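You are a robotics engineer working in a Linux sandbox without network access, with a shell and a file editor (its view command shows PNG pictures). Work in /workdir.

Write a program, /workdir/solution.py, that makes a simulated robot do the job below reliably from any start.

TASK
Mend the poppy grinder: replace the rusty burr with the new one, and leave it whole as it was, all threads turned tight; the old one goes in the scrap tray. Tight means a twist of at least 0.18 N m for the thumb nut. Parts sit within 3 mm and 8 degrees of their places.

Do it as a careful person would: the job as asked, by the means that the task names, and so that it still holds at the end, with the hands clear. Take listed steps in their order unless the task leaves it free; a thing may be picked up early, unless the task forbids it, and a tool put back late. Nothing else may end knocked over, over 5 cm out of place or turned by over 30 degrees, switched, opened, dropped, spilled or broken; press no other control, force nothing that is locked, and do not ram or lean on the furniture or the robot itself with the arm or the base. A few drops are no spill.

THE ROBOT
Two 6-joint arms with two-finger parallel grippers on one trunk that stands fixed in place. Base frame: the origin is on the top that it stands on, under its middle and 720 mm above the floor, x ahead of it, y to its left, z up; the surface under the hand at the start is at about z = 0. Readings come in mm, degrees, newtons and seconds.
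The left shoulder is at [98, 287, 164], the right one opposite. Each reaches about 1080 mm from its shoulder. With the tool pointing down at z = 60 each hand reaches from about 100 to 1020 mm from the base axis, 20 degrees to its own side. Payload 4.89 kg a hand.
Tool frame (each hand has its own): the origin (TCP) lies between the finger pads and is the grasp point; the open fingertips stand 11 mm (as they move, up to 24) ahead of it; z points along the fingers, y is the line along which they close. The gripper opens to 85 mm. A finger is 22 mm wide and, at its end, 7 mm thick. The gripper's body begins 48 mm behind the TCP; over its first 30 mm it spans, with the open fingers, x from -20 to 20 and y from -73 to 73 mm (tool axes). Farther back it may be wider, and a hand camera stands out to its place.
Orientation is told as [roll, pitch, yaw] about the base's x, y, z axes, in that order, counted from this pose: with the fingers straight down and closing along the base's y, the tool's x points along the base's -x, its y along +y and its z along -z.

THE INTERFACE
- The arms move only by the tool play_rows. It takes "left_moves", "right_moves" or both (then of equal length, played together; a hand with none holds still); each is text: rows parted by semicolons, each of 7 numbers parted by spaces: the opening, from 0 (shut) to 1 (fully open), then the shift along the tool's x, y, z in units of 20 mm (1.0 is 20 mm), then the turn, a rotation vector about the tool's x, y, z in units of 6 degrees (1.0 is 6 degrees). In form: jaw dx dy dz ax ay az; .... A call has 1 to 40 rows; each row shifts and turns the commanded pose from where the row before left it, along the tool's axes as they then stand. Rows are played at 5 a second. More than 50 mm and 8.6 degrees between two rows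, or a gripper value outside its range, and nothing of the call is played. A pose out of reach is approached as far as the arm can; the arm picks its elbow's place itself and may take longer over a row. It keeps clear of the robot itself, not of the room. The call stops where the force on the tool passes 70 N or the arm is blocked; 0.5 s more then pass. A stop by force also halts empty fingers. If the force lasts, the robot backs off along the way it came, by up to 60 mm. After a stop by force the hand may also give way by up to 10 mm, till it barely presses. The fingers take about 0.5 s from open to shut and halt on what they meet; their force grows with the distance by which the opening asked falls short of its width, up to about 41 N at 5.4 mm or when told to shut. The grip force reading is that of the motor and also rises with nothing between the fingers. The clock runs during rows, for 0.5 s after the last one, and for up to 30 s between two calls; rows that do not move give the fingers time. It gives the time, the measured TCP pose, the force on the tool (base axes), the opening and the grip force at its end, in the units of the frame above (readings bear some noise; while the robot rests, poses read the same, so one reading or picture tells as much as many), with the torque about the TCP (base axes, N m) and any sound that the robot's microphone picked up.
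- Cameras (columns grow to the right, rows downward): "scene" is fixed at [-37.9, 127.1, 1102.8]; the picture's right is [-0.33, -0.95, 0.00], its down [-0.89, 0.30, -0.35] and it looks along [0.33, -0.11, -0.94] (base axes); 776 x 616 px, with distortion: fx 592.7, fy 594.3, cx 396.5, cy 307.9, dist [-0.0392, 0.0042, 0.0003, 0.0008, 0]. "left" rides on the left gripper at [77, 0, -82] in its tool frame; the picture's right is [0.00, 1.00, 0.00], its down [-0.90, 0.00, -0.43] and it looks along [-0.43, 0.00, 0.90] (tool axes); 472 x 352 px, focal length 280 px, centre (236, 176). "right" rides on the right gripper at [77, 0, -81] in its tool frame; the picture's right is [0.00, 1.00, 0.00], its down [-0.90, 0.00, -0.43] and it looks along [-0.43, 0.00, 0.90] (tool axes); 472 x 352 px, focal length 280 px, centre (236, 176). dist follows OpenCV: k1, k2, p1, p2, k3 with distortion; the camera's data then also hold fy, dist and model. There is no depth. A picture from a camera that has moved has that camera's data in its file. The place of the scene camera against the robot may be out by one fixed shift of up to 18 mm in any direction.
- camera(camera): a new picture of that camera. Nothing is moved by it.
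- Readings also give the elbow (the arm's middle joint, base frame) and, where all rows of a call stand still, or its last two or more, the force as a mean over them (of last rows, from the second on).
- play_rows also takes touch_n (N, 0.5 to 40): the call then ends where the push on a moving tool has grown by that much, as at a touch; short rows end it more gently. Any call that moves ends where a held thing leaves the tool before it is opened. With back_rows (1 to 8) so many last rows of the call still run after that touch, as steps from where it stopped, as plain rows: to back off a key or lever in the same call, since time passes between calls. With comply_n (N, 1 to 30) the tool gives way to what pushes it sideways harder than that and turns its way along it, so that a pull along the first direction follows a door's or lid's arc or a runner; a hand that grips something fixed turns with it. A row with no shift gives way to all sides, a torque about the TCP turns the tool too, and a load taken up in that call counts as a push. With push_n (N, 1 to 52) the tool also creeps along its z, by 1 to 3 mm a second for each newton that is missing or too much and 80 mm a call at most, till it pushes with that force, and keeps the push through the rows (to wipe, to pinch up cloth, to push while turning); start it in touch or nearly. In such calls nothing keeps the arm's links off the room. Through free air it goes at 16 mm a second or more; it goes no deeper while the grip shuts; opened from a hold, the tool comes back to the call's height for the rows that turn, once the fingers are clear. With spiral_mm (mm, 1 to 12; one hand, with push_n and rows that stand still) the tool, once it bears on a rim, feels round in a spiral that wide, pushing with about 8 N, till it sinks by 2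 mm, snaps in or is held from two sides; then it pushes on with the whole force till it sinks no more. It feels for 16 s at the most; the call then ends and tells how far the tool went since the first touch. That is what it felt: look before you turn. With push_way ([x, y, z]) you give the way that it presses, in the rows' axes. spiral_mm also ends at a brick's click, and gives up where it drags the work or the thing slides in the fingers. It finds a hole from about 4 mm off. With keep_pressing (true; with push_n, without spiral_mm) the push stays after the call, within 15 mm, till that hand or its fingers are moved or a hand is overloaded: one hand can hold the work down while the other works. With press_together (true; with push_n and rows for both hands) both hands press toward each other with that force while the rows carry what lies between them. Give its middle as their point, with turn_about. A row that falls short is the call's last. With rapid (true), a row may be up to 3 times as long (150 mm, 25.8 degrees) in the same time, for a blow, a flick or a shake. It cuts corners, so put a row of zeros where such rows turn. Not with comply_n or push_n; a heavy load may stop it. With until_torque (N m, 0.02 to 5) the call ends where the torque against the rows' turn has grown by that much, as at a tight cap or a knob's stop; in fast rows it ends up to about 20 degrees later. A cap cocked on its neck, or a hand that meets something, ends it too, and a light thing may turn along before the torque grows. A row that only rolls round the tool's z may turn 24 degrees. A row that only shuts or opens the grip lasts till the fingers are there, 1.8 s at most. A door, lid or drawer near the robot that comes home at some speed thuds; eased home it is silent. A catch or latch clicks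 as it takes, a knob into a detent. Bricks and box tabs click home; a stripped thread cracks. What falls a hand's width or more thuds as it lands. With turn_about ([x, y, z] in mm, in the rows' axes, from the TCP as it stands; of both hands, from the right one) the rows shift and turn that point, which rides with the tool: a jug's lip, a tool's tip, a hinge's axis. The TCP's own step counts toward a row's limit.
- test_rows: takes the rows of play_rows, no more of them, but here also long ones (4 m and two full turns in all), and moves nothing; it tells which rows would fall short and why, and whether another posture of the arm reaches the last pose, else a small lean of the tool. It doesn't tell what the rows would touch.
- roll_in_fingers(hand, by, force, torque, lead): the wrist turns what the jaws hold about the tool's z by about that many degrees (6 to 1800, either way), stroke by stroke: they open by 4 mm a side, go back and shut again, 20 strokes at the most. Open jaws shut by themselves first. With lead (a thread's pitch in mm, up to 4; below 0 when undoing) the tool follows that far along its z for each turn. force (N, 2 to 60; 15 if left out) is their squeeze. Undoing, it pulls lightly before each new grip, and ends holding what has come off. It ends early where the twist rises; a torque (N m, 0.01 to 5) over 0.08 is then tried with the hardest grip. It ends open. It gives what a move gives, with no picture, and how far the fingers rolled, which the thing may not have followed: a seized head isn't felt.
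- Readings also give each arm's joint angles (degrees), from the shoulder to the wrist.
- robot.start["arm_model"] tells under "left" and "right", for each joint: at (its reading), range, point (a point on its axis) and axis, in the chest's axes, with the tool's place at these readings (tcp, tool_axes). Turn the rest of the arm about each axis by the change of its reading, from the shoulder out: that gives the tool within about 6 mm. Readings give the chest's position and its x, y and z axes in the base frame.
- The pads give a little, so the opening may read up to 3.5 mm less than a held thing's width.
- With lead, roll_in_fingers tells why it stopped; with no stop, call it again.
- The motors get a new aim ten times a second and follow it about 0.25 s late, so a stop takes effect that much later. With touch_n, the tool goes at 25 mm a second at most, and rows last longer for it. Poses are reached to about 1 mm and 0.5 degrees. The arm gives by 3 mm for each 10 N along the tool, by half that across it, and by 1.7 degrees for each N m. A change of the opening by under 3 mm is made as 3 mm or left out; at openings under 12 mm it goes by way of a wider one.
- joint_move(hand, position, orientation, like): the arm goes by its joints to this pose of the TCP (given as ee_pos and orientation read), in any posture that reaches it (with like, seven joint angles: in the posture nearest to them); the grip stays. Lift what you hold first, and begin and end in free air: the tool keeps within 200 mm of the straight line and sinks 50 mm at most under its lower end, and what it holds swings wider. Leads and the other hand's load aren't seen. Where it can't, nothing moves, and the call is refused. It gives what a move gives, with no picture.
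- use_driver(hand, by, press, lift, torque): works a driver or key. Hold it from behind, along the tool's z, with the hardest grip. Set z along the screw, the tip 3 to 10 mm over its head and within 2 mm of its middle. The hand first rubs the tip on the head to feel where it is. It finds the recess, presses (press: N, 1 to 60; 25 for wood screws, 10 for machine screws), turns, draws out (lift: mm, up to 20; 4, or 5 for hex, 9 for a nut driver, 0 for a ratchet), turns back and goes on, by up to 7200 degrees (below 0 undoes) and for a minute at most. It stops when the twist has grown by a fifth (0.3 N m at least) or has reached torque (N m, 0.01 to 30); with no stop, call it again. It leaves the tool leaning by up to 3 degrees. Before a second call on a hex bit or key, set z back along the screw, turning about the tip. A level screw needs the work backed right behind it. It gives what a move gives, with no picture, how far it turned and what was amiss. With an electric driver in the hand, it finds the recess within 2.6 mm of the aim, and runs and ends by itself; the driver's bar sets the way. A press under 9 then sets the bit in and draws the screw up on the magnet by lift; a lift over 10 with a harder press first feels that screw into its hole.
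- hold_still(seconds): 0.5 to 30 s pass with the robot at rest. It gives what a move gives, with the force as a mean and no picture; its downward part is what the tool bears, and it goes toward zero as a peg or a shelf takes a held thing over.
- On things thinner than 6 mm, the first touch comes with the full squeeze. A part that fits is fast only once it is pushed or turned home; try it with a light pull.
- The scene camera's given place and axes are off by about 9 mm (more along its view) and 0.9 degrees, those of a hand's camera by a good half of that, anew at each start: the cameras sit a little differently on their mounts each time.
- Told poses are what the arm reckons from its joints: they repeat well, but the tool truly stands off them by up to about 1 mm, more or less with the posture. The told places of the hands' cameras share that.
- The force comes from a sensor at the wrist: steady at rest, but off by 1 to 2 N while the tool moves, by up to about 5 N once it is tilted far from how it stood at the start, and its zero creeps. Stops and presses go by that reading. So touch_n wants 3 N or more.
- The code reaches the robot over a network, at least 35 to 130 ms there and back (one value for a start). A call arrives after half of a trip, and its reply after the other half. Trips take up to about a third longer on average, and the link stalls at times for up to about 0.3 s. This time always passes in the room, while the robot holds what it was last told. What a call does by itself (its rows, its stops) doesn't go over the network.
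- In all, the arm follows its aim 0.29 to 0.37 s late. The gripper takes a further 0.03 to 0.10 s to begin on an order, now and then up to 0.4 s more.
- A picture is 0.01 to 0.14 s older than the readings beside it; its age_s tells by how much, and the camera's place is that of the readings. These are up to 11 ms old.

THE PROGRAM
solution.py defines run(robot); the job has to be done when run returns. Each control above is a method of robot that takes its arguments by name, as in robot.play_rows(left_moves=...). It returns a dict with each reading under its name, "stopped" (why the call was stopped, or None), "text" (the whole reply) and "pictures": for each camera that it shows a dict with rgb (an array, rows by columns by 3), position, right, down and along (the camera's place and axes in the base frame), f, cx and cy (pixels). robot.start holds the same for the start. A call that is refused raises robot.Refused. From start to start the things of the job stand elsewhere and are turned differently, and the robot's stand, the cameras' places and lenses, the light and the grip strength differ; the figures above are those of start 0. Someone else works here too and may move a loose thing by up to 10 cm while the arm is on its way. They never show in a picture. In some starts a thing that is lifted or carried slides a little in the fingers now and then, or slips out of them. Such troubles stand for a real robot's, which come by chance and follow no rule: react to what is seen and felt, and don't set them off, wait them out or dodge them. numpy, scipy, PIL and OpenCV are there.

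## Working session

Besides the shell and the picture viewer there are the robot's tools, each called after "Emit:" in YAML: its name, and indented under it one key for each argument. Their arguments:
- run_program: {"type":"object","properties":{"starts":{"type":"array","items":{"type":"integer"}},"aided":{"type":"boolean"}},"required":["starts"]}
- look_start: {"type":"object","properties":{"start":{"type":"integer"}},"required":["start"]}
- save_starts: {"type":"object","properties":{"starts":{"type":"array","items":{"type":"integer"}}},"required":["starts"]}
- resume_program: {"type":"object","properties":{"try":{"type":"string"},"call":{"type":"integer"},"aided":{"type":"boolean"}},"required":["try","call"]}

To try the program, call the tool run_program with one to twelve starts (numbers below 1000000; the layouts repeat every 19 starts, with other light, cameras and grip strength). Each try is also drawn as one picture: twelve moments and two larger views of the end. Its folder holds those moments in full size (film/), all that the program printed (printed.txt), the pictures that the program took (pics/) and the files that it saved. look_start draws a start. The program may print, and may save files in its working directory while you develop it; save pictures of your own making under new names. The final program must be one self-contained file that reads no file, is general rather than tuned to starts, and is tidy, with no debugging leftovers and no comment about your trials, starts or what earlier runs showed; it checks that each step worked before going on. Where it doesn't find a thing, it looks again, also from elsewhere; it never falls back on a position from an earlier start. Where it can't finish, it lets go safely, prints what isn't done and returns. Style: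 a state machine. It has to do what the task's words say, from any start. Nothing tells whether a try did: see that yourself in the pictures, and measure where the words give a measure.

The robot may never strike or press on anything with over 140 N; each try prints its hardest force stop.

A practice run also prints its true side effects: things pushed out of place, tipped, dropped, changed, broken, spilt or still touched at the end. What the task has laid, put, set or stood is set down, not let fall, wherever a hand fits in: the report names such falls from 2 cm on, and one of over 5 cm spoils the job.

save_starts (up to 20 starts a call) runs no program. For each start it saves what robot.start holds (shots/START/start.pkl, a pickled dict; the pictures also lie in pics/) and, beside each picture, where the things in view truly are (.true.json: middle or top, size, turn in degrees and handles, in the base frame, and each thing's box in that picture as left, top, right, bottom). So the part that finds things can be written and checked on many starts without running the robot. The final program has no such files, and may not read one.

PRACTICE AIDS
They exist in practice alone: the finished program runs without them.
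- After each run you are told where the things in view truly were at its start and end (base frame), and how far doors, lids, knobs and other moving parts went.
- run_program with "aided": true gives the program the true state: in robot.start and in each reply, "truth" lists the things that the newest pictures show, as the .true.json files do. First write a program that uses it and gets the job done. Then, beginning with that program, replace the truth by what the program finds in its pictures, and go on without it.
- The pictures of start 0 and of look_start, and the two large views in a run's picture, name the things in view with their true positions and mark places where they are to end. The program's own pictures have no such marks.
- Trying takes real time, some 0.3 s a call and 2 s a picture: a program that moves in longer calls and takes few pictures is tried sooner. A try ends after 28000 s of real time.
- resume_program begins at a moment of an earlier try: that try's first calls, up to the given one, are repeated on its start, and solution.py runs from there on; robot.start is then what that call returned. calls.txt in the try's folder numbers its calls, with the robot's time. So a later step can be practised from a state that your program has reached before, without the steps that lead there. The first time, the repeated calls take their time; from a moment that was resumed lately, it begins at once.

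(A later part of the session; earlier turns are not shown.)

```bash
cd /workdir && cat src/60_job.py src/45_world.py
```

```text
# --------------------------------------------------------------------------
# The job, as a state machine
# --------------------------------------------------------------------------

OVERVIEWS = [(200, 70, 0), (380, 70, 0), (220, -40, -35), (220, 130, 45)]     # x, y, yaw
OVERVIEW_HEIGHT = 390.0
GRINDER_VIEWS = [(-30, 230), (150, 200), (60, 160), (-60, 160), (-150, 165)]  # twist, height
STROKE = 2 * WRIST_RANGE
THREAD_START = 7.4          # so far over its seat the nut meets the thread
TORQUE = 0.28               # N m; well over the 0.18 that count as tight
CRANK_PLAY = 6.0            # so far the crank turns before it takes the burr along
PATIENCE = 30               # troubles, before the job is given up
MISHAPS = (ArithmeticError, LookupError, RuntimeError, ValueError, cv2.error)   # of the numerics


class State(Enum):
    CHOOSE = auto()
    MAKE_ROOM = auto()
    SURVEY = auto()
    UNSCREW = auto()
    TAKE_OFF = auto()
    FETCH = auto()
    PUT_ASIDE = auto()
    SCRAP = auto()
    MOUNT = auto()
    START_THREAD = auto()
    SCREW_DOWN = auto()
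    TIGHTEN = auto()
    INSPECT = auto()
    RECOVER = auto()
    TAKE_STOCK = auto()
    GIVE_UP = auto()
    END = auto()


class Job:
    """Each state is the method of its name, and gives the next state."""

    def __init__(self, robot):
        self.bench = bench = Bench()
        self.worker = Worker(robot, bench)
        self.arm, self.idle_arm = self.worker.arm, Arm(robot, "left")
        self.wanted = [bench.new_burr, bench.crank, bench.collar, bench.nut]
        self.stack = []             # the parts on the post, from below
        self.amiss = set()          # those of them that have to be put on again
        self.strays = []            # dropped parts, to be picked up before anything else
        self.part = None            # the part being worked on
        self.crank_turn = None      # how the crank was turned against the grinder at first
        self.room_made = self.scrapped = self.tight = False
        self.post_in_doubt = self.crank_in_way = False

    @property
    def crank_yaw(self):
        return self.bench.grinder.yaw + self.crank_turn

    def run(self):
        state, troubles = State.CHOOSE, 0
        while state is not State.END:
            try:
                state = getattr(self, state.name.lower())()
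            except Stuck as reason:
                print(f"{state.name}: {reason}")
                state = State.GIVE_UP
            except (Trouble, *MISHAPS) as trouble:
                troubles += 1
                print(f"{state.name}: {trouble}")
                state = State.RECOVER if troubles < PATIENCE else State.GIVE_UP

    def is_sound(self, stack):
        return stack == self.wanted[:len(stack)] and not self.amiss and not self.strays

    def choose(self):
        bench, worker = self.bench, self.worker
        if not self.room_made:
            return State.MAKE_ROOM
        if self.crank_turn is None:
            return State.SURVEY
        if worker.load:
            if worker.load is bench.old_burr:
                return State.SCRAP
            is_next = self.is_sound([*self.stack, worker.load])
            return State.MOUNT if worker.grasp.ready and is_next else State.PUT_ASIDE
        if self.post_in_doubt:
            return State.TAKE_STOCK
        if self.strays and not (self.crank_in_way and bench.crank in self.stack):
            self.part = self.strays[-1]
            return State.FETCH
        if not self.is_sound(self.stack):
            self.part = self.stack[-1]
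            return State.UNSCREW if self.part is bench.nut else State.TAKE_OFF
        if not self.scrapped or self.stack != self.wanted:
            self.part = self.wanted[len(self.stack)] if self.scrapped else bench.old_burr
            return State.FETCH
        self.part = bench.nut
        return State.INSPECT if self.tight else State.SCREW_DOWN

    # Getting ready

    def make_room(self):
        """Swing the left arm out and back, away from the bench."""
        arm = self.idle_arm
        start, end = arm.aim, 132.0
        way, radius = heading(start.p - arm.base), apart(start.p, arm.base)
        for u in np.linspace(0, 1, 2 + int(abs(end - way) / 4.8))[1:]:
            p = arm.base + (radius + u * (540 - radius)) * towards(way + u * (end - way))
            z = start.p[2] + min(1, 3 * u) * (400 - start.p[2])
            arm.to(standing(at_height(p, z), start.yaw + u * (end - way)), 49)
        arm.play()
        self.room_made = True
        return State.CHOOSE

    def survey(self):
        """Find the grinder, the tray and the new burr, and learn how the camera sits."""
        bench, worker = self.bench, self.worker
        for x, y, yaw in OVERVIEWS:
            self.arm.to(standing((x, y, OVERVIEW_HEIGHT), yaw)).wait(1).play()
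            overview = worker.look()
            middle = vec(x, y, 0) + sight_ahead(OVERVIEW_HEIGHT) * towards(yaw)
            found = bench.spot_grinder(bench.whole, [overview], middle, 330, range(0, 360, 8))
            if credible(found) and self.measure_grinder(found.pose, overview):
                break
        else:
            raise Stuck("the grinder is nowhere to be seen")
        bench.learn_colour_cast(overview)
        self.stack = [bench.old_burr, bench.crank, bench.collar, bench.nut]
        seen = worker.see_on_post(bench.crank, bench.grinder.yaw) or bench.grinder
        for part in self.stack:
            part.note(standing(worker.over_post(part.seat), seen.yaw))
        overview = overview.zoomed(1)
        for thing in (bench.tray, bench.new_burr):
            found = bench.spot(thing, overview, bench.board((0, 75, 0)), 330)
            if credible(found):
                thing.note(found.pose)
            else:
                worker.locate(thing)
        self.crank_turn = wrap(seen.yaw - bench.grinder.yaw)
        return State.CHOOSE

    def measure_grinder(self, pose, overview):
        """Look at the grinder from all round, and fit it and the camera's seat to those views."""
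        bench, arm = self.bench, self.arm
        bench.lens.offset = Pose()
        pose, views = standing(at_height(pose.p, 0), pose.yaw), [overview]
        for twist, height in GRINDER_VIEWS:
            goal = arm.twisted(at_height(pose.p, height), twist)
            if arm.reaches(goal):
                arm.to(goal).wait(1).play()
                views.append(self.worker.look())
                pose = calibrate(bench.whole, pose, views, bench.lens)
        bench.board = bench.grinder = standing(at_height(pose.p, 0), pose.yaw)
        return len(views) > 3 and credible(sighting(bench.whole, pose, views))

    # Taking apart

    def unscrew(self):
        """Turn the nut up its thread, stroke by stroke, till it can be lifted off."""
        worker, nut = self.worker, self.bench.nut
        lead = PITCH * STROKE / 360
        self.tight = False
        worker.reach_for(nut, worker.nut_grasp(-WRIST_RANGE))
        for _ in range(12):
            worker.regrip_nut(-WRIST_RANGE)
            rise = min(lead, nut.seat + THREAD_START + 1 - nut.pose.p[2])
            nut.note(raised(nut.pose, rise))
            self.arm.roll(STROKE).rise(rise)
            if not worker.pull_is_resisted():
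                worker.take(nut, worker.nut_grasp(WRIST_RANGE))
                return self.lift_off()
        raise Trouble("the thumb nut won't come off")

    def take_off(self):
        bench, worker, part = self.bench, self.worker, self.part
        if part is bench.crank:
            part.note(worker.see_on_post(part, part.pose.yaw) or part.pose)
            self.stack[0].note(standing(self.stack[0].pose.p, part.pose.yaw))
        z = part.pose.p[2] if part.pose.p[2] > part.seat + 3.5 else part.seat
        across = (bench.crank.pose.yaw if bench.crank in self.stack else self.crank_yaw) + 180
        pose = standing(worker.over_post(z), part.pose.yaw)
        worker.grip(part, plan_taking_off(self.arm, bench, self.stack, pose, across))
        return self.lift_off()

    def lift_off(self):
        """Draw the top part, which is in the fingers, straight up off the post."""
        self.amiss.discard(self.stack.pop())
        way = POST_TOP + HEADROOM - self.worker.load_pose.p[2]
        self.arm.rise(10, 4).rise(max(way - 10, 0), 13).wait(1).play()
        self.worker.check_hold()
        return State.CHOOSE

    # Loose parts

    def fetch(self):
        bench, worker, part = self.bench, self.worker, self.part
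        worker.measure(part)
        grasp = plan_grasp(self.arm, bench, part, part.pose)
        others = [stray for stray in self.strays if stray is not part]
        if grasp is None and part is bench.old_burr and bench.is_scrapped():
            self.strays, self.scrapped = others, True
            return State.CHOOSE
        self.crank_in_way = bench.under_crank(part) or (
            grasp is None and bench.crank in self.stack and bench.from_post(part.pose.p) < 170)
        if self.crank_in_way:
            self.strays = [*others, part]
            return State.CHOOSE
        if grasp is None:
            raise Trouble(f"there is no way to grip the {part.name} where it lies")
        way_out = bench.way_out(part, part.pose)
        worker.grip(part, grasp)
        self.strays = others
        self.arm.rise(10, 5).shift(way_out, 8).rise(5).wait(1).play()
        worker.check_hold()
        return State.CHOOSE

    def put_aside(self):
        worker, part = self.worker, self.worker.load
        worker.set_down(plan_parking(self.arm, self.bench, part, worker.hold, worker.grasp), BOARD_TOP)
        if not worker.recognise(part, worker.look_closely(part, part.last_place, self.arm.aim.yaw),
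                                part.last_place):
            worker.measure(part)
        return State.CHOOSE

    def scrap(self):
        bench, worker = self.bench, self.worker
        worker.locate(bench.tray)
        floor = bench.tray.pose((0, 0, TRAY_FLOOR))
        if not bench.on_board(floor, 30):
            floor += 8 * unit(at_height(bench.board((0, 75, 0)) - floor, 0))
        worker.set_down(plan_scrapping(self.arm, bench, worker.hold, worker.grasp, floor), floor[2])
        self.check_tray()
        return State.CHOOSE

    def check_tray(self):
        bench, worker = self.bench, self.worker
        view = worker.locate(bench.tray)
        if not worker.recognise(bench.old_burr, view, bench.tray.last_place):
            worker.measure(bench.old_burr)
        self.scrapped = bench.is_scrapped()

    # Putting together

    def lined_up(self, z):
        """The hand's pose in which its load is over the post at this height, turned to fit."""
        bench, part, hold = self.bench, self.worker.load, self.worker.hold
        point = self.worker.over_post(z)
        if hold.tilt < 2.5:
            hold = standing(hold.p, hold.yaw)
        if part is bench.nut:
            yaw = self.arm.twisted(point, WRIST_RANGE - 1).yaw + hold.yaw
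        else:
            yaw = self.crank_yaw + 180 + hold.yaw
        if part.period:
            flats = self.stack[0].pose.yaw if self.stack else self.crank_yaw
            yaw += wrap(flats - yaw, 60)
        return standing(point, yaw) @ hold.inverse()

    def mount(self):
        bench, worker, arm, part = self.bench, self.worker, self.arm, self.worker.load
        worker.travel(self.lined_up(POST_TOP + HEADROOM))
        worker.check_hold()
        if worker.hold.tilt > 9:
            raise Trouble(f"the {part.name} sits askew in the fingers")
        arm.go_exactly(self.lined_up(POST_TOP + 7), worker.hold.p)
        worker.slide_down_post(THREAD_START + 2 if part is bench.nut else 8.5)
        if part is bench.nut:
            return State.START_THREAD
        error = wrap(self.crank_yaw - worker.load_pose.yaw)
        if part is bench.crank and abs(error) > 2:
            hub, play = worker.load_pose.p, math.copysign(CRANK_PLAY, error)
            arm.orbit(hub, error + play, 4).wait(1).orbit(hub, -play, 4).wait(1).play()
        worker.release()
        self.stack.append(part)
        seen = worker.see_on_post(part, self.crank_yaw)
        if seen and seen.p[2] > part.seat + 5:
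            part.note(seen)
            self.amiss.add(part)
        else:
            part.note(standing(worker.over_post(part.seat), part.pose.yaw))
        return State.CHOOSE

    def start_thread(self):
        """Turn the nut in under a light push, till a pull shows that the thread has caught."""
        worker, arm, nut = self.worker, self.arm, self.bench.nut
        for _ in range(3):
            start, axis = arm.aim, worker.load_pose.p
            arm.rise(-1.5).orbit(axis, 4 - STROKE).play(until_torque=0.15)
            if worker.pull_is_resisted():
                worker.load = None
                nut.note(Pose(worker.over_post(nut.seat + THREAD_START - PITCH)))
                self.stack.append(nut)
                return State.SCREW_DOWN
            arm.to(raised(start, 2)).play()
            arm.rise(-8, 2).play(touch_n=4)
            arm.wait(5).play(push_n=6, spiral_mm=3)
        raise Trouble("the thumb nut doesn't catch the thread")

    def screw_down(self):
        """Run the nut down till it meets the collar."""
        worker, arm, nut = self.worker, self.arm, self.bench.nut
        if not worker.grips(nut.width):
            worker.reach_for(nut, worker.nut_grasp(WRIST_RANGE))
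        for _ in range(11):
            worker.regrip_nut(WRIST_RANGE)
            met = arm.roll(-STROKE).play(until_torque=0.12)
            turned = WRIST_RANGE - arm.twist(arm.hand)
            nut.note(Pose(worker.over_post(max(nut.seat, nut.pose.p[2] - PITCH * turned / 360))))
            if met and nut.pose.p[2] < nut.seat + 2.5:
                return State.TIGHTEN
            if met and turned < 45:
                break
        self.amiss.add(nut)
        raise Trouble("the thumb nut doesn't run down its thread")

    def tighten(self):
        """Turn the nut on till the wrist feels the twist that is aimed at."""
        arm, grasp = self.arm, self.worker.nut_grasp(100)
        arm.open(grasp.width + 14, 1).to(grasp.hand).wait(1).play()
        if not arm.twist_tight(TORQUE, PITCH):
            raise Trouble("the thumb nut isn't tight yet")
        arm.open(grasp.width + CLEARANCE).rise(35, 12).play()
        self.tight = True
        return State.CHOOSE

    def inspect(self):
        """Look the finished work over; what is wrong is done again."""
        bench, worker = self.bench, self.worker
        self.follow_grinder()
        crank, nut = (worker.see_on_post(part, self.crank_yaw) for part in (bench.crank, bench.nut))
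        if nut is None or abs(nut.p[2] - bench.nut.seat) > 2.8:
            self.amiss.add(bench.nut)
        if crank and abs(wrap(crank.yaw - self.crank_yaw)) > 6.5:
            self.amiss.add(bench.crank)
        self.check_tray()
        if self.amiss or not self.scrapped:
            raise Trouble("the work doesn't pass")
        self.withdraw()
        print(f"Done: the new burr is in, the thumb nut is tightened to {TORQUE} N m"
< truncated lines 337-376 >
...ard(part)
        self.strays.append(part)
        part.pose = None
        worker.measure(part)
        for thing in bench.things:
            if (thing not in [part, *self.stack] and thing.pose is not None
                    and apart(thing.last_place, part.last_place) < 90 + thing.shape.size):
                worker.locate(thing)

    def follow_grinder(self):
        shift = self.worker.find_grinder_again()
        for part in self.stack:
            part.note(shift @ part.pose)

    def near_post(self):
        return self.crank_turn is not None and apart(self.arm.hand.p, self.bench.grinder.p) < 60

    def withdraw(self):
        """Leave the hand open, high over the board."""
        place = self.bench.board((0, 75, 280))
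        self.worker.travel(self.arm.twisted(place, 0), FULL_OPENING)

    def give_up(self):
        """Set down what is held, get clear, and tell what isn't done."""
        bench, worker, arm = self.bench, self.worker, self.arm
        with suppress(Trouble, Stuck, *MISHAPS):
            if worker.load:
                worker.set_down(plan_parking(arm, bench, worker.load, worker.hold, worker.grasp),
                                BOARD_TOP)
        with suppress(Trouble):
            if worker.load:
                arm.rise(-arm.aim.p[2], 5).play(touch_n=5)
            arm.open(arm.gap + CLEARANCE).rise(max(5, 220 - arm.aim.p[2]), 15).play()
        undone = [f"the {part.name} is not in its place" for part in self.wanted
                  if part not in self.stack or part in self.amiss or bench.old_burr in self.stack]
        undone += ["the thumb nut is not tightened"] * (not self.tight)
        undone += ["the rusty burr is not in the scrap tray"] * (not self.scrapped)
        print("Not done: " + "; ".join(undone or ["the last check"]) + ".")
        return State.END


def run(robot):
    Job(robot).run()
# --------------------------------------------------------------------------
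# What is known of the bench, and how things are found on it
# --------------------------------------------------------------------------

FREE, HELD = 8.0, 0.02      # spreads of a fit, in mm or degrees


class Sighting(NamedTuple):
    pose: Pose
    support: Support
    score: float
    weakest: float      # the support of the edges in the view that has least of it


def sighting(shape, pose, views, handicap=0.0):
    supports = np.array([view.support(shape, pose) for view in views])
    support = Support(*supports.mean(0))
    score = support.score - 0.3 * max(0, 0.7 - support.in_view) - handicap
    return Sighting(pose, support, score, supports[:, 0].min())


def likeliest(sightings):
    return max(sightings, key=lambda found: found.score, default=None)


def credible(found):
    return (found is not None and found.score > 0.5 and found.support.edges > 0.4
            and found.support.in_view > 0.4)


def beyond(points, extent):
    """How far each point lies outside a rectangle; below 0 inside it."""
    x, y = points[..., 0], points[..., 1]
    x0, x1, y0, y1 = extent
    return np.max([x0 - x, x - x1, y0 - y, y - y1], 0)


class Bench:
    def __init__(self):
        self.lens = Lens()
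        self.body, self.whole = grinder_shape(), whole_grinder_shape()
        self.grinder = None
        self.board = None       # the board's frame: the grinder's as it stood at first
        self.tray = Thing("scrap tray", tray_shape(), 180)
        self.old_burr, self.new_burr = burr("rusty burr", "red"), burr("new burr", None)
        self.crank, self.collar, self.nut = crank(), collar(), thumb_nut()
        self.things = [self.tray, self.old_burr, self.new_burr, self.crank, self.collar, self.nut]
        self.bumps = []         # hulls round places where something unforeseen was touched
        self.misses = []        # the hand's poses in the grasps that have just failed

    def beyond_board(self, points):
        return beyond(self.board.inverse()(points), BOARD)

    def on_board(self, points, margin=0.0):
        return self.beyond_board(points) < -margin

    def in_tray(self, points, margin=0.0):
        return beyond(self.tray.pose.inverse()(points), TRAY) < -margin

    def is_scrapped(self):
        """Whether the rusty burr, as last seen, is down in the tray."""
        place = self.old_burr.middle(self.old_burr.pose)
        return bool(self.in_tray(place, 8)) and place[2] < self.tray.pose.p[2] + 38

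    def from_post(self, points):
        return np.linalg.norm((points - self.grinder.p)[..., :2], axis=-1)

    def ground(self, points, thing, hopper=False):
        """The height of what the thing would stand on at these points; hopper counts that in."""
        if thing is self.tray:
            return np.where(self.on_board(points, -15), BOARD_TOP, 0.0)
        height = np.where(self.on_board(points), BOARD_TOP, 0.0)
        height = np.where(beyond(self.grinder.inverse()(points), PLATE) < 0, PLATE_TOP, height)
        if self.tray.pose is not None:
            height = np.where(self.in_tray(points), self.tray.pose.p[2] + TRAY_FLOOR, height)
        if hopper:
            out = self.from_post(points)
            height = np.where(out < HOPPER, np.interp(out, *DISH), height)
        return height

    def in_hopper(self, thing, pose):
        corners = pose(thing.shape.corners)
        over = corners[self.from_post(corners) < HOPPER - 4]
        return bool(np.any(over[:, 2] > self.ground(over, thing, hopper=True)))

    def under_crank(self, part):
        """Whether a part lies in the hopper while the crank is on the post."""
        crank = self.crank.pose
        return (part is not self.crank and crank is not None and self.from_post(crank.p) < 5
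                and self.in_hopper(part, part.pose))

    def way_out(self, part, pose):
        """The level shift that brings a part out from under the hopper, if it lies there."""
        nearest = min(pose(part.shape.corners), key=self.from_post)
        lack = 0 if self.in_hopper(part, pose) else max(0, HOPPER + 8 - self.from_post(nearest))
        return lack * unit(at_height(nearest - self.grinder.p, 0))

    def hulls(self, but=(), grinder=ALL):
        """The corners of each convex piece that stands on the bench; of the grinder, of these."""
        hulls = [thing.pose(hull) for thing in self.things
                 if thing.pose is not None and thing not in but for hull in thing.shape.hulls]
        return hulls + [self.grinder(hull) for hull in self.body.hulls[grinder]]

    def no_go(self):
        return [self.board(box(*INSTRUCTIONS))]

    def unhidden(self, thing, view, height, hopper=False):
        """The view without what stands higher than this and so may hide the thing."""
        hulls = self.hulls(but=(thing, self.tray), grinder=POST if hopper else OVERHANG)
        return view.without([hull for hull in hulls if hull[:, 2].max() > height])

    @staticmethod
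    def spot_grinder(shape, views, middle, radius, yaws):
        rests = [standing((0, 0, 0), yaw) for yaw in yaws]
        poses = Scanner(views[0], middle).candidates(shape, rests, grid(middle, radius, 3), 4)
        spread = [FREE, FREE, FREE if len(views) == 1 else HELD, HELD, HELD, FREE]
        poses = [fit(shape, pose, views, spread, (5, 5, 4, 3, 2, 1.5)) for pose in poses]
        return likeliest(sighting(shape, pose, views) for pose in poses)

    def learn_colour_cast(self, view):
        """Set the gains that make the board grey."""
        points = grid(self.board((0, 75, BOARD_TOP)), 200, 15)
        pixels = view.project(points[self.on_board(points, 10)])
        colour = np.median(pick(view.rgb, pixels[view.shows(pixels)]), 0)
        self.lens.gain = (colour.mean() / colour).astype(np.float32)

    def spot(self, thing, view, middle, radius):
        """The likeliest pose of a loose thing within the radius of the middle."""
        found = []
        for poses in self.suggestions(thing, view, at_height(middle, 0), radius):
            found += [self.settle(thing, pose, [view]) for pose in poses]
            found = [entry for entry in found if not self.mistaken(thing, entry.pose, view)]
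            if any(entry.support.edges > 0.6 and entry.score > 0.72 for entry in found):
                break
        return likeliest(found)

    def suggestions(self, thing, view, middle, radius):
        """Lists of rough poses: as it was, upright, tipped over the board's edge, fallen, propped up."""
        if thing.pose is not None and apart(thing.last_place, middle) < radius:
            yield [thing.pose]
        scanner = Scanner(self.unhidden(thing, view, 0), middle + 25 * EZ)
        points = grid(middle, radius)
        places = points[self.on_board(points, -250) & (self.from_post(points) > 40)]
        places += self.ground(places, thing)[:, None] * EZ
        yield scanner.candidates(thing.shape, thing.upright(), places, 6)
        if thing.period <= 60:
            brink = points[self.on_board(points, -25) & ~self.on_board(points, 20)]
            tipped = [thing.shape.resting(self.board.R @ about_z(way) @ rotation(EY * tilt))
                      for way in range(0, 360, 90) for tilt in (22, 34)]
            yield scanner.candidates(thing.shape, tipped, brink, 6)
        if thing.falls:
            yield scanner.candidates(thing.shape, thing.fallen(), places, 6)
            if radius < 60:
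                yield self.propped(thing, view, middle, points)

    def propped(self, thing, view, middle, points):
        """The likeliest poses of a thing that leans on something over one of these points."""
        hopper = self.from_post(middle) < HOPPER + 0.3 * thing.shape.size
        middle = at_height(middle, self.ground(middle, thing, hopper))
        scanner = Scanner(self.unhidden(thing, view, middle[2] + 14, hopper), middle)

        def best_place(rest):
            corners = rest(thing.shape.corners[::5])
            heights = (self.ground(points[:, None] + corners, thing, hopper) - corners[:, 2]).max(1)
            shifts = points + heights[:, None] * EZ - middle
            return scanner.best(thing.shape, [Pose(middle) @ rest], shifts, 1)[0]

        found = [entry for rests in thing.tumbled() for entry in top(map(best_place, rests), 2)]
        return [pose for _, pose in top(found, 14)]

    def mistaken(self, thing, pose, view):
        """Whether what looks like the new burr is the rusty one."""
        pixels = view.project(pose(box((-5, 5), (-5, 5), (10, 20, 30))))
        return thing is self.new_burr and pick(view.colours["red"], pixels).mean() > 0.5

    def clearance(self, thing, pose):
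        """How far the thing has to sink to touch the ground; its rim may overlap a step."""
        corners, middle = pose(thing.shape.corners), thing.middle(pose)
        footing = middle + (0.0 if thing is self.tray else 0.8) * (corners - middle)
        return np.min(corners[:, 2] - self.ground(footing, thing, self.in_hopper(thing, pose)))

    def lies_flat(self, thing, pose):
        askew = np.linalg.norm(rotation_vector(thing.levelled(pose.R) @ pose.R.T))
        return askew < 3 and abs(self.clearance(thing, pose)) < 2.5 and not self.in_hopper(thing, pose)

    def settle(self, thing, pose, views):
        """Fit a loose thing; one that lies flat keeps its height and its tilt. It counts against
        a pose that it is on its side, isn't flat, is far from the board, hovers or is sunk."""
        hopper, flat = self.in_hopper(thing, pose), self.lies_flat(thing, pose)
        views = [self.unhidden(thing, view, thing.middle(pose)[2], hopper) for view in views]
        if flat:
            turn = FREE if thing.period or pose.slant > 3 else HELD
            pose = fit(thing.shape, self.laid_flat(thing, pose, views[0].camera.p), views,
                       [FREE, FREE, HELD, HELD, HELD, turn], level=True)
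        else:
            pose = fit(thing.shape, pose, views, [3, 3, 3, 3, 3, FREE if thing.period else HELD])
        handicap = 0.02 * (pose.slant > 45) + 0.04 * (not flat) + 0.07 * (not self.on_board(pose.p, -120))
        handicap += 0.02 * np.clip(abs(self.clearance(thing, pose)) - 2, 0, 3)
        return sighting(thing.shape, pose, views, handicap)

    def laid_flat(self, thing, pose, eye):
        """The pose on level ground that looks most like this one from the eye."""
        middle = thing.middle(pose)
        pose = Pose(middle, thing.levelled(pose.R)) @ Pose(-thing.shape.middle)
        return Pose((middle - eye) * self.clearance(thing, pose) / (eye - middle)[2]) @ pose

    def refine(self, thing, pose, views):
        """The best fit of a loose thing to several views, from a pose that is nearly right."""
        eye, middle = views[0].camera.p, thing.middle(pose)
        poses = [pose, thing.turned_over(pose)] if thing is self.nut else [pose]
        starts = [Pose(along * unit(eye - middle)) @ pose for pose in poses for along in range(-12, 13, 6)]
        starts += [self.laid_flat(thing, pose, eye) for pose in poses]
        turns = (0, 15, 30, 45) if thing.period == 60 else (0,)
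        return likeliest(self.settle(thing, start @ standing((0, 0, 0), turn), views)
                         for start in starts for turn in turns)

    def spot_on_post(self, part, view, yaw):
        """The likeliest pose of a part that is threaded on the post, turned about so."""
        turns = {0: [0], 60: range(-30, 30, 12), 360: range(-40, 41, 5)}[part.period]
        droops = (0, 6) if part is self.crank else (0,)
        poses = [Pose(at_height(self.grinder.p, part.seat), about_z(yaw + turn) @ rotation(EY * droop))
                 for turn in turns for droop in droops]
        shifts = np.arange(-1, POST_TOP + 2 - part.seat)[:, None] * EZ
        spread = [0.5, 0.5, 3, 0.7, 2 if part is self.crank else 0.7, FREE if part.period else HELD]
        shape = part.mounted_shape
        scanner = Scanner(view, poses[0].p)
        starts = scanner.best(shape, poses, shifts[1:3], 5) + scanner.best(shape, poses, shifts, 3)
        fits = [fit(shape, pose, [view], spread) for _, pose in starts]
        return likeliest(sighting(shape, pose, [view], 0.0 if pose.p[2] < part.seat + 4 else 0.08)
                         for pose in fits)

    @staticmethod
    def spot_in_hand(part, view, expected):
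        """The likeliest pose of a held part, which may have slid or swung between the pads."""
        pinch = Pose((0, 0, -15))
        swings = [view.hand @ pinch @ Pose(R=rotation(EY * swing)) @ pinch.inverse() @ expected
                  for swing in range(-12, 13, 4)]
        slides = np.arange(-14, 10.1)[:, None] * EZ
        found = Scanner(view, swings[0].p).best(part.shape, swings, slides, 3)
        spread = [0.3, 0.3, 3, 0.8, 0.8, 1 if part.period else HELD]
        return likeliest(
            sighting(part.shape, fit(part.shape, start, [view], spread), [view], handicap)
            for start, handicap in [(view.hand @ expected, 0.0)] + [(pose, 0.05) for _, pose in found])
```

```bash
cd /workdir && cat src/20_shapes.py src/30_view.py src/35_search.py
```

```text
# --------------------------------------------------------------------------
# Shapes: convex pieces, with the edges and colours that show on them
# --------------------------------------------------------------------------

UPWARD = {"steel": 0.98, "hole": 0.8}   # bright metal mirrors: these show only on faces that look up


def circle(radius, z, x=0.0, sides=28, phase=0.0):
    a = np.radians(phase + np.arange(sides) * 360.0 / sides)
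    return np.c_[x + radius * np.cos(a), radius * np.sin(a), np.full(sides, z)]


def hexagon(flats, z):
    return circle(flats / math.sqrt(3), z, sides=6, phase=30)


def rectangle(x0, x1, y0, y1, z, corner=0.0):
    points = []
    for k, (x, y) in enumerate([(x1 - corner, y1 - corner), (x0 + corner, y1 - corner),
                                (x0 + corner, y0 + corner), (x1 - corner, y0 + corner)]):
        for a in np.linspace(0, 90, 6 if corner else 1):
            points.append(vec(x, y, z) + corner * towards(90 * k + a))
    return np.array(points)


class Shape:
    """A thing's looks in its own frame; cue names a colour that it always shows."""

    def __init__(self, spacing, cue=None):
        self.spacing, self.cue = spacing, cue
        self.hulls = []
        self.solids = []
        # One row an edge point: place, direction, the two faces' normals, crease?, weight.
        self.edges = np.zeros((0, 14))
        # Name of a colour -> rows of place, normal, weight.
        self.paint = {}

    @cached_property
    def corners(self):
        return np.vstack(self.hulls)

    @cached_property
    def middle(self):
        return (self.corners.min(0) + self.corners.max(0)) / 2

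    @cached_property
    def size(self):
        return np.ptp(self.corners, axis=0).max()

    def _edge(self, a, b, face, other, crease, weight):
        length = np.linalg.norm(b - a)
        n = max(1, round(length / self.spacing))
        share = weight * length / n / self.spacing
        rows = [[*(a + (b - a) * (i + 0.5) / n), *unit(b - a), *face, *other, crease, share]
                for i in range(n)]
        if weight:
            self.edges = np.vstack([self.edges, rows])

    def piece(self, *outlines, weights=(1, 1, 1), facets=False, creases=True, colour=None):
        """A convex piece through outlines, from below. weights: of its bottom, sides and top."""
        bottom, side, top = weights
        rings = np.array(outlines)
        ahead = np.roll(rings, -1, 1)
        walls = np.cross((ahead - rings)[:-1], np.diff(rings, axis=0))
        walls /= np.linalg.norm(walls, axis=2, keepdims=True)
        n = rings.shape[1]
        faces = [[-EZ] * n, *walls, [EZ] * n]
        for k, weight in enumerate([bottom, *[side] * (len(walls) - 1), top]):
            for i in range(n):
                self._edge(rings[k, i], ahead[k, i], faces[k][i], faces[k + 1][i],
                           creases and k in (0, len(walls)), weight)
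        for k, i in np.ndindex(walls.shape[:2]):
            self._edge(rings[k, i], rings[k + 1, i], walls[k, i], walls[k, i - 1], facets, side)
        if colour:
            k = np.argmax(np.diff(rings[:, 0, 2]))
            for i in range(1, n, 2):
                self.spot(colour, (rings + ahead)[k:k + 2, i].mean(0) / 2, walls[k, i], 2 / n)
        normals = np.vstack([*walls, -EZ, EZ])
        self.solids.append((normals, np.sum(normals * np.vstack([*rings[:-1], *rings[[0, -1], 0]]), 1)))
        self.hulls.append(np.vstack(rings))
        return self

    def line(self, outline, normal=EZ, weight=1.0):
        """A closed line drawn on a face, such as the mouth of a hole."""
        for a, b in zip(outline, np.roll(outline, -1, 0)):
            self._edge(a, b, normal, normal, True, weight)
        return self

    def spot(self, colour, points, normal=EZ, weight=1.0):
        points = np.atleast_2d(points)
        rows = [[*p, *normal, weight / len(points)] for p in points]
        self.paint[colour] = np.vstack([self.paint.get(colour, np.zeros((0, 7))), rows])
        return self

    def hides(self, points, eye):
        """Which of these points lie behind one of the pieces, seen from eye."""
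        hidden = np.zeros(len(points), bool)
        for normals, offsets in self.solids:
            outside = points @ normals.T - (offsets - 0.3)
            rate = (eye - points) @ normals.T
            t = -outside / np.where(np.abs(rate) < 1e-9, 1e-9, rate)
            enter = np.where(rate < 0, t, 0).max(1)
            leave = np.where(rate >= 0, t, 1).min(1)
            hidden |= leave > enter + 1e-3
        return hidden

    def visible_edges(self, eye):
        e = self.edges
        ray = eye - e[:, :3]
        first, second = np.sum(ray * e[:, 6:9], 1) > 0, np.sum(ray * e[:, 9:12], 1) > 0
        e = e[(first ^ second) | ((e[:, 12] > 0) & first & second)]
        return e[~self.hides(e[:, :3], eye)]

    def visible_paint(self, pose, eye):
        """For each colour: its name, and the places and weights of the spots that show it."""
        eye = pose.inverse()(eye)
        for colour, rows in self.paint.items():
            ray = eye - rows[:, :3]
            facing = np.sum(ray * rows[:, 3:6], 1) / np.linalg.norm(ray, axis=1)
            keep = (facing > 0.25) & ~self.hides(rows[:, :3], eye)
            keep &= rows[:, 3:6] @ pose.R[2] > UPWARD.get(colour, -2)
            yield colour, pose(rows[keep, :3]), rows[keep, 6] * facing[keep]

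    def resting(self, R):
        """The pose turned by R, with the middle over the origin and the lowest point at z = 0."""
        corners = self.corners @ R.T
        return Pose(-at_height((corners.min(0) + corners.max(0)) / 2, corners[:, 2].min()), R)


# --------------------------------------------------------------------------
# Pictures and model fitting
# --------------------------------------------------------------------------

WAYS = 8


def ramp(x, zero, one):
    return np.clip((x - zero) / (one - zero), 0, 1)


def sample(image, u, v):
    return cv2.remap(image, u.astype(np.float32), v.astype(np.float32), cv2.INTER_LINEAR,
                     borderMode=cv2.BORDER_REPLICATE)


def pick(image, pixels):
    """The image's values at the nearest pixels."""
    u, v = np.clip(np.round(pixels), 0, np.array(image.shape[1::-1]) - 1).astype(int).T
    return image[v, u]


def colour_maps(rgb, free):
    """How much each pixel looks like each of the things' colours, 0 to 1."""
    r, g, b = np.log(cv2.GaussianBlur(rgb, (0, 0), 0.7) + 6).transpose(2, 0, 1)
    light = (r + g + b) / 3
    light -= np.median(light[free])
    violet = (r + b) / 2 - g
    grey = ramp(np.abs(r - b), 0.45, 0.3)
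    red = ramp(r - g, 0.33, 0.45)
    closed = cv2.morphologyEx(light, cv2.MORPH_CLOSE, np.ones((21, 21), np.uint8))
    return {
        "blue": ramp(b - g, 0.08, 0.18) * ramp(b - r, 0.1, 0.2),
        "red": red,
        "brass": ramp(g - b, 0.45, 0.7) * ramp(r - g, 0.45, 0.35),
        "black": np.maximum(ramp(light, -0.4, -0.9) * ramp(violet, -0.02, 0.03) * grey,
                            ramp(light, -1.4, -1.9) * (1 - red)),
        "steel": ramp(violet, 0.005, 0.03) * ramp(np.abs(r - b), 0.25, 0.15) * ramp(light, -1.5, -1.1),
        "hole": ramp(closed - light, 0.3, 0.8),
    }


def edge_maps(tone):
    """For each of the WAYS directions, how well an edge across it shows at each pixel."""
    gx = cv2.Sobel(tone, cv2.CV_32F, 1, 0, scale=0.125)
    gy = cv2.Sobel(tone, cv2.CV_32F, 0, 1, scale=0.125)
    xx, yy, xy = (gx * gx).mean(2), (gy * gy).mean(2), (gx * gy).mean(2)
    size, way = np.sqrt(xx + yy), 0.5 * np.arctan2(2 * xy, xx - yy)
    crest = size / (cv2.dilate(size, np.ones((3, 3), np.uint8)) + 1e-6)
    strength = size ** 2 / (size ** 2 + 0.022 ** 2) * crest ** 2
    return [strength * np.cos(way - k * np.pi / WAYS) ** 8 for k in range(WAYS)]


def colour_share(found, seen, edges):
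    """The share of a shape's colours that is found; where few can be seen, its edges stand in."""
    return (found + 0.06 * np.minimum(1.3 * edges, 1)) / (seen + 0.06)


class Support(NamedTuple):
    """How well a picture bears a pose out, 0 to 1 each."""

    edges: float
    colour: float
    in_view: float

    @property
    def score(self):
        return 0.6 * self.edges + 0.4 * self.colour


class Lens:
    """What is learnt about the hand camera: how it truly sits, and its colour cast."""

    def __init__(self):
        self.offset = Pose()
        self.gain = np.ones(3, np.float32)


class View:
    """A picture of the hand's camera. What lies behind the hulls in covers is left out."""

    def __init__(self, picture, hand, covers, lens, zoom=1.0):
        self.picture, self.hand, self.covers, self.lens = picture, hand, covers, lens
        self.rgb = cv2.resize(picture["rgb"], None, fx=zoom, fy=zoom, interpolation=cv2.INTER_AREA)
        self.f = picture["f"] * zoom
        self.centre = (np.array([picture["cx"], picture["cy"]]) + 0.5) * zoom - 0.5
        axes = np.column_stack([picture["right"], picture["down"], picture["along"]])
        self.told = Pose(picture["position"], Rotation.from_matrix(axes).as_matrix())
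        self.tone = cv2.GaussianBlur(np.log(self.rgb.astype(np.float32) + 25), (0, 0), 0.7)
        self.free = np.zeros(self.rgb.shape[:2], np.uint8)
        self.free[2:-2, 2:-2] = 255
        self._cover(covers)

    def _cover(self, hulls):
        for corners in hulls:
            pixels = np.round(np.clip(self.project(corners), -5e3, 5e3)).astype(np.int32)
            cv2.fillConvexPoly(self.free, cv2.convexHull(pixels), 0)

    @property
    def camera(self):
        return self.told @ self.lens.offset

    @cached_property
    def colours(self):
        return colour_maps(self.rgb.astype(np.float32) * self.lens.gain, self.free > 0)

    def without(self, hulls):
        view = copy(self)
        view.covers, view.free, view.colours = [*self.covers, *hulls], self.free.copy(), self.colours
        view._cover(hulls)
        return view

    def zoomed(self, zoom):
        return View(self.picture, self.hand, self.covers, self.lens, zoom)

    def project(self, points):
        c = self.camera.inverse()(points)
        return self.centre + self.f * c[..., :2] / np.maximum(c[..., 2:], 1.0)

    def scale(self, point):
        """Pixels to the millimetre at this point."""
        return self.f / max(self.camera.inverse()(point)[2], 1.0)

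    def shows(self, pixels):
        return pick(self.free, pixels) > 250

    def outline(self, shape, pose):
        """The shape's edges in this picture: points, pixels, normals there, weights."""
        edges = shape.visible_edges(pose.inverse()(self.camera.p))
        points = pose(edges[:, :3])
        pixels = self.project(points)
        along = self.project(points + edges[:, 3:6] @ pose.R.T) - pixels
        length = np.linalg.norm(along, axis=1) + 1e-9
        normals = along[:, ::-1] * [1, -1] / length[:, None]
        return points, pixels, normals, edges[:, 13] * length / self.scale(pose.p)

    def nearest_edges(self, pixels, normals, reach):
        """Along each normal: the distance to the likeliest edge, and how clear it is."""
        steps = np.arange(-reach - 1.5, reach + 1.6, 0.5)
        line = pixels[:, None] + normals[:, None] * steps[:, None]
        aside = (normals[:, ::-1] * [1, -1])[:, None]
        rows = [sample(self.tone, *(line + k * aside).transpose(2, 0, 1)) for k in (-1, 0, 1)]
        profile = sum(rows) / 3
        across = np.sqrt(((profile[:, 2:] - profile[:, :-2]) ** 2).mean(2))
        lengthwise = np.sqrt(((rows[2] - rows[0])[:, 1:-1] ** 2).mean(2)) / 2
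        left, middle, right = across[:, :-2], across[:, 1:-1], across[:, 2:]
        clear = middle ** 2 / (middle ** 2 + 0.025 ** 2 + 3 * lengthwise[:, 1:-1] ** 2)
        clear *= (middle >= left) & (middle > right)
        steps = steps[2:-2]
        best = np.argmax(clear * middle ** 0.25 * np.exp(-0.7 * (steps / reach) ** 2), 1)
        at = np.arange(len(best)), best
        bend = np.minimum(left[at] - 2 * middle[at] + right[at], -1e-9)
        nudge = np.clip(0.5 * (left[at] - right[at]) / bend, -1, 1)
        return steps[best] + 0.5 * nudge, clear[at]

    def misfit(self, shape, pose, reach):
        """Edge points, how far each is off in pixels, its pixels per mm of shift, its weight."""
        points, pixels, normals, weights = self.outline(shape, pose)
        keep = self.shows(pixels)
        if not keep.any():
            return np.zeros((0, 3)), np.zeros(0), np.zeros((0, 3)), np.zeros(0)
        points, pixels, normals = points[keep], pixels[keep], normals[keep]
        off, clear = self.nearest_edges(pixels, normals, reach)
        camera = self.camera
        depth = camera.inverse()(points)[:, 2:]
        slope = np.c_[normals * self.f, -np.sum(normals * (pixels - self.centre), 1)] / depth
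        return points, off, slope @ camera.R.T, weights[keep] * clear

    def support(self, shape, pose):
        _, pixels, normals, weights = self.outline(shape, pose)
        shown = weights * self.shows(pixels)
        if shown.sum() < 3:
            return Support(0.0, 0.0, 0.0)
        off, clear = self.nearest_edges(pixels, normals, 1.5)
        edges = shown @ (clear * np.exp(-0.5 * off ** 2)) / shown.sum()
        found = seen = 0.0
        for colour, points, shares in shape.visible_paint(pose, self.camera.p):
            spots = self.project(points)
            shares = shares * self.shows(spots)
            found, seen = found + shares @ pick(self.colours[colour], spots), seen + shares.sum()
        return Support(edges, colour_share(found, seen, edges), shown.sum() / weights.sum())


def solve_robustly(jacobian, off, weights, prior, drift, tolerance):
    """Least squares that ignores stray edges. prior: 1 / spread; drift: way come so far."""
    step = np.zeros(len(prior))
    for _ in range(4):
        w = weights / (1 + ((off - jacobian @ step) / tolerance) ** 2) ** 2
        step = np.linalg.solve((jacobian.T * w) @ jacobian + np.diag(prior ** 2),
                               (jacobian.T * w) @ off - prior ** 2 * drift)
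    return step


def motion_jacobian(points, slope, frame):
    """Pixels per mm of shift and per degree of turn, along and about the frame's axes."""
    return np.c_[slope @ frame.R, np.radians(np.cross(points - frame.p, slope)) @ frame.R]


def nudged(pose, step):
    return pose @ Pose(step[:3], rotation(step[3:]))


def fit(shape, pose, views, spread, reaches=(4, 3, 2, 1.5), level=False):
    """Move the pose onto the pictures' edges. spread bounds shift and turn, in its own axes or,
    with level, in the base's."""
    prior, drift = 1 / np.array(spread, float), np.zeros(6)
    for reach in reaches:
        points, off, slope, weights = map(
            np.concatenate, zip(*(view.misfit(shape, pose, reach) for view in views)))
        frame = Pose(pose.p) if level else pose
        step = solve_robustly(motion_jacobian(points, slope, frame), off, weights, prior, drift,
                              0.6 * reach)
        pose, drift = nudged(frame, step) @ frame.inverse() @ pose, drift + step
    return pose


def calibrate(shape, pose, views, lens):
    """Fit a standing thing's pose and the camera's seat together to views from all round."""
    prior = 1 / np.array([50, 50, 0.05, 0.05, 0.05, 20, 5, 5, 8, 0.5, 0.5, 0.5])
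    drift = np.zeros(12)
    for reach in (12, 10, 8, 6, 4, 3, 2, 2, 1.5):
        rows = []
        for view in views:
            points, off, slope, weights = view.misfit(shape, pose, reach)
            rows.append((np.c_[motion_jacobian(points, slope, pose),
                               -motion_jacobian(points, slope, view.camera)], off, weights))
        step = solve_robustly(*map(np.concatenate, zip(*rows)), prior, drift, 0.6 * reach)
        pose, lens.offset = nudged(pose, step[:6]), nudged(lens.offset, step[6:])
        drift += step
    return pose


def top(scored, count=None):
    """So many of the best pairs of a score and a pose."""
    return sorted(scored, key=lambda entry: -entry[0])[:count]


class Scanner:
    """Slides a shape over a coarse copy of a view to find where it might be."""

    UNSEEN = 0.15

    def __init__(self, view, middle):
        self.view = view = view.zoomed(min(1.0, 0.85 / view.scale(middle)))
        edges = [cv2.GaussianBlur(cv2.dilate(image, np.ones((3, 3), np.uint8)), (0, 0), 0.8)
                 for image in edge_maps(view.tone)]
        self.busy = np.max(edges, 0) * (view.free > 0)
        self.layers = {colour: WAYS + k for k, colour in enumerate(view.colours)}
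        self.maps = np.array(edges + [cv2.blur(image, (3, 3)) for image in view.colours.values()],
                             np.float32)
        self.maps[:, view.free == 0] = self.UNSEEN

    def scores(self, shape, pose, shifts):
        """The evidence of edges and colours for the pose, moved by each of the shifts."""
        view, camera = self.view, self.view.camera
        points, _, normals, weights = view.outline(shape, pose)
        ways = np.round(np.arctan2(normals[:, 1], normals[:, 0]) * WAYS / np.pi).astype(int) % WAYS
        every = slice(None, None, 1 + len(points) // 70)
        edges = [(points[every], ways[every], weights[every])]
        paint = [(spots, np.full(len(spots), self.layers[colour]), shares)
                 for colour, spots, shares in shape.visible_paint(pose, camera.p)]
        _, height, width = self.maps.shape

        def gather(terms):
            points, layers, weights = map(np.concatenate, zip(*terms))
            x, y, z = (camera.inverse()(points).T[:, None].astype(np.float32)
                       + (shifts @ camera.R).T[:, :, None].astype(np.float32))
            z = np.float32(view.f) / np.maximum(z, 1)
            u = np.clip(x * z + float(view.centre[0] + 0.5), 0, width - 1).astype(np.int32)
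            v = np.clip(y * z + float(view.centre[1] + 0.5), 0, height - 1).astype(np.int32)
            return self.maps[layers, v, u] @ weights, weights.sum() + 1e-9

        share = np.divide(*gather(edges))
        return Support(share, colour_share(*gather(paint), share), 1.0).score

    def best(self, shape, poses, shifts, count):
        """For the count likeliest of the poses: the score and the pose at its best shift."""
        found = []
        for pose in poses:
            scores = self.scores(shape, pose, shifts)
            found.append((scores.max(), Pose(shifts[scores.argmax()]) @ pose))
        return top(found, count)

    def candidates(self, shape, rests, places, count):
        """The likeliest poses of the shape, resting in one of these ways on one of the places."""
        view = self.view
        if len(places):
            span = 1 + round(shape.size * view.scale(places.mean(0)))
            pixels = view.project(places + 15 * EZ)
            keep = pick(cv2.blur(self.busy, (span, span)), pixels) > 0.08
            if shape.cue:
                cue = view.colours[shape.cue] * (view.free > 0)
                keep &= pick(cv2.blur(cue.astype(np.float32), (span, span)), pixels) > 0.012
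            places = places[keep]
        if not len(places):
            return []
        size = 0.3 * np.linalg.norm(view.camera.p - places.mean(0))
        cells = np.floor((places - places.min(0)) / size) @ [1, 1000, 0]
        found = []
        for cell in np.unique(cells):
            group = places[cells == cell]
            middle = group.mean(0)
            found += self.best(shape, [Pose(middle) @ rest for rest in rests], group - middle, 3)
        return [pose for _, pose in top(found, count)]


def grid(middle, radius, step=2.5):
    """Points on a level grid, within the radius of the middle."""
    ticks = np.arange(-radius, radius + 0.1, step)
    x, y = (axis.ravel() for axis in np.meshgrid(ticks, ticks))
    return (np.c_[x, y, np.zeros(len(x))] + middle)[np.hypot(x, y) <= radius]
```

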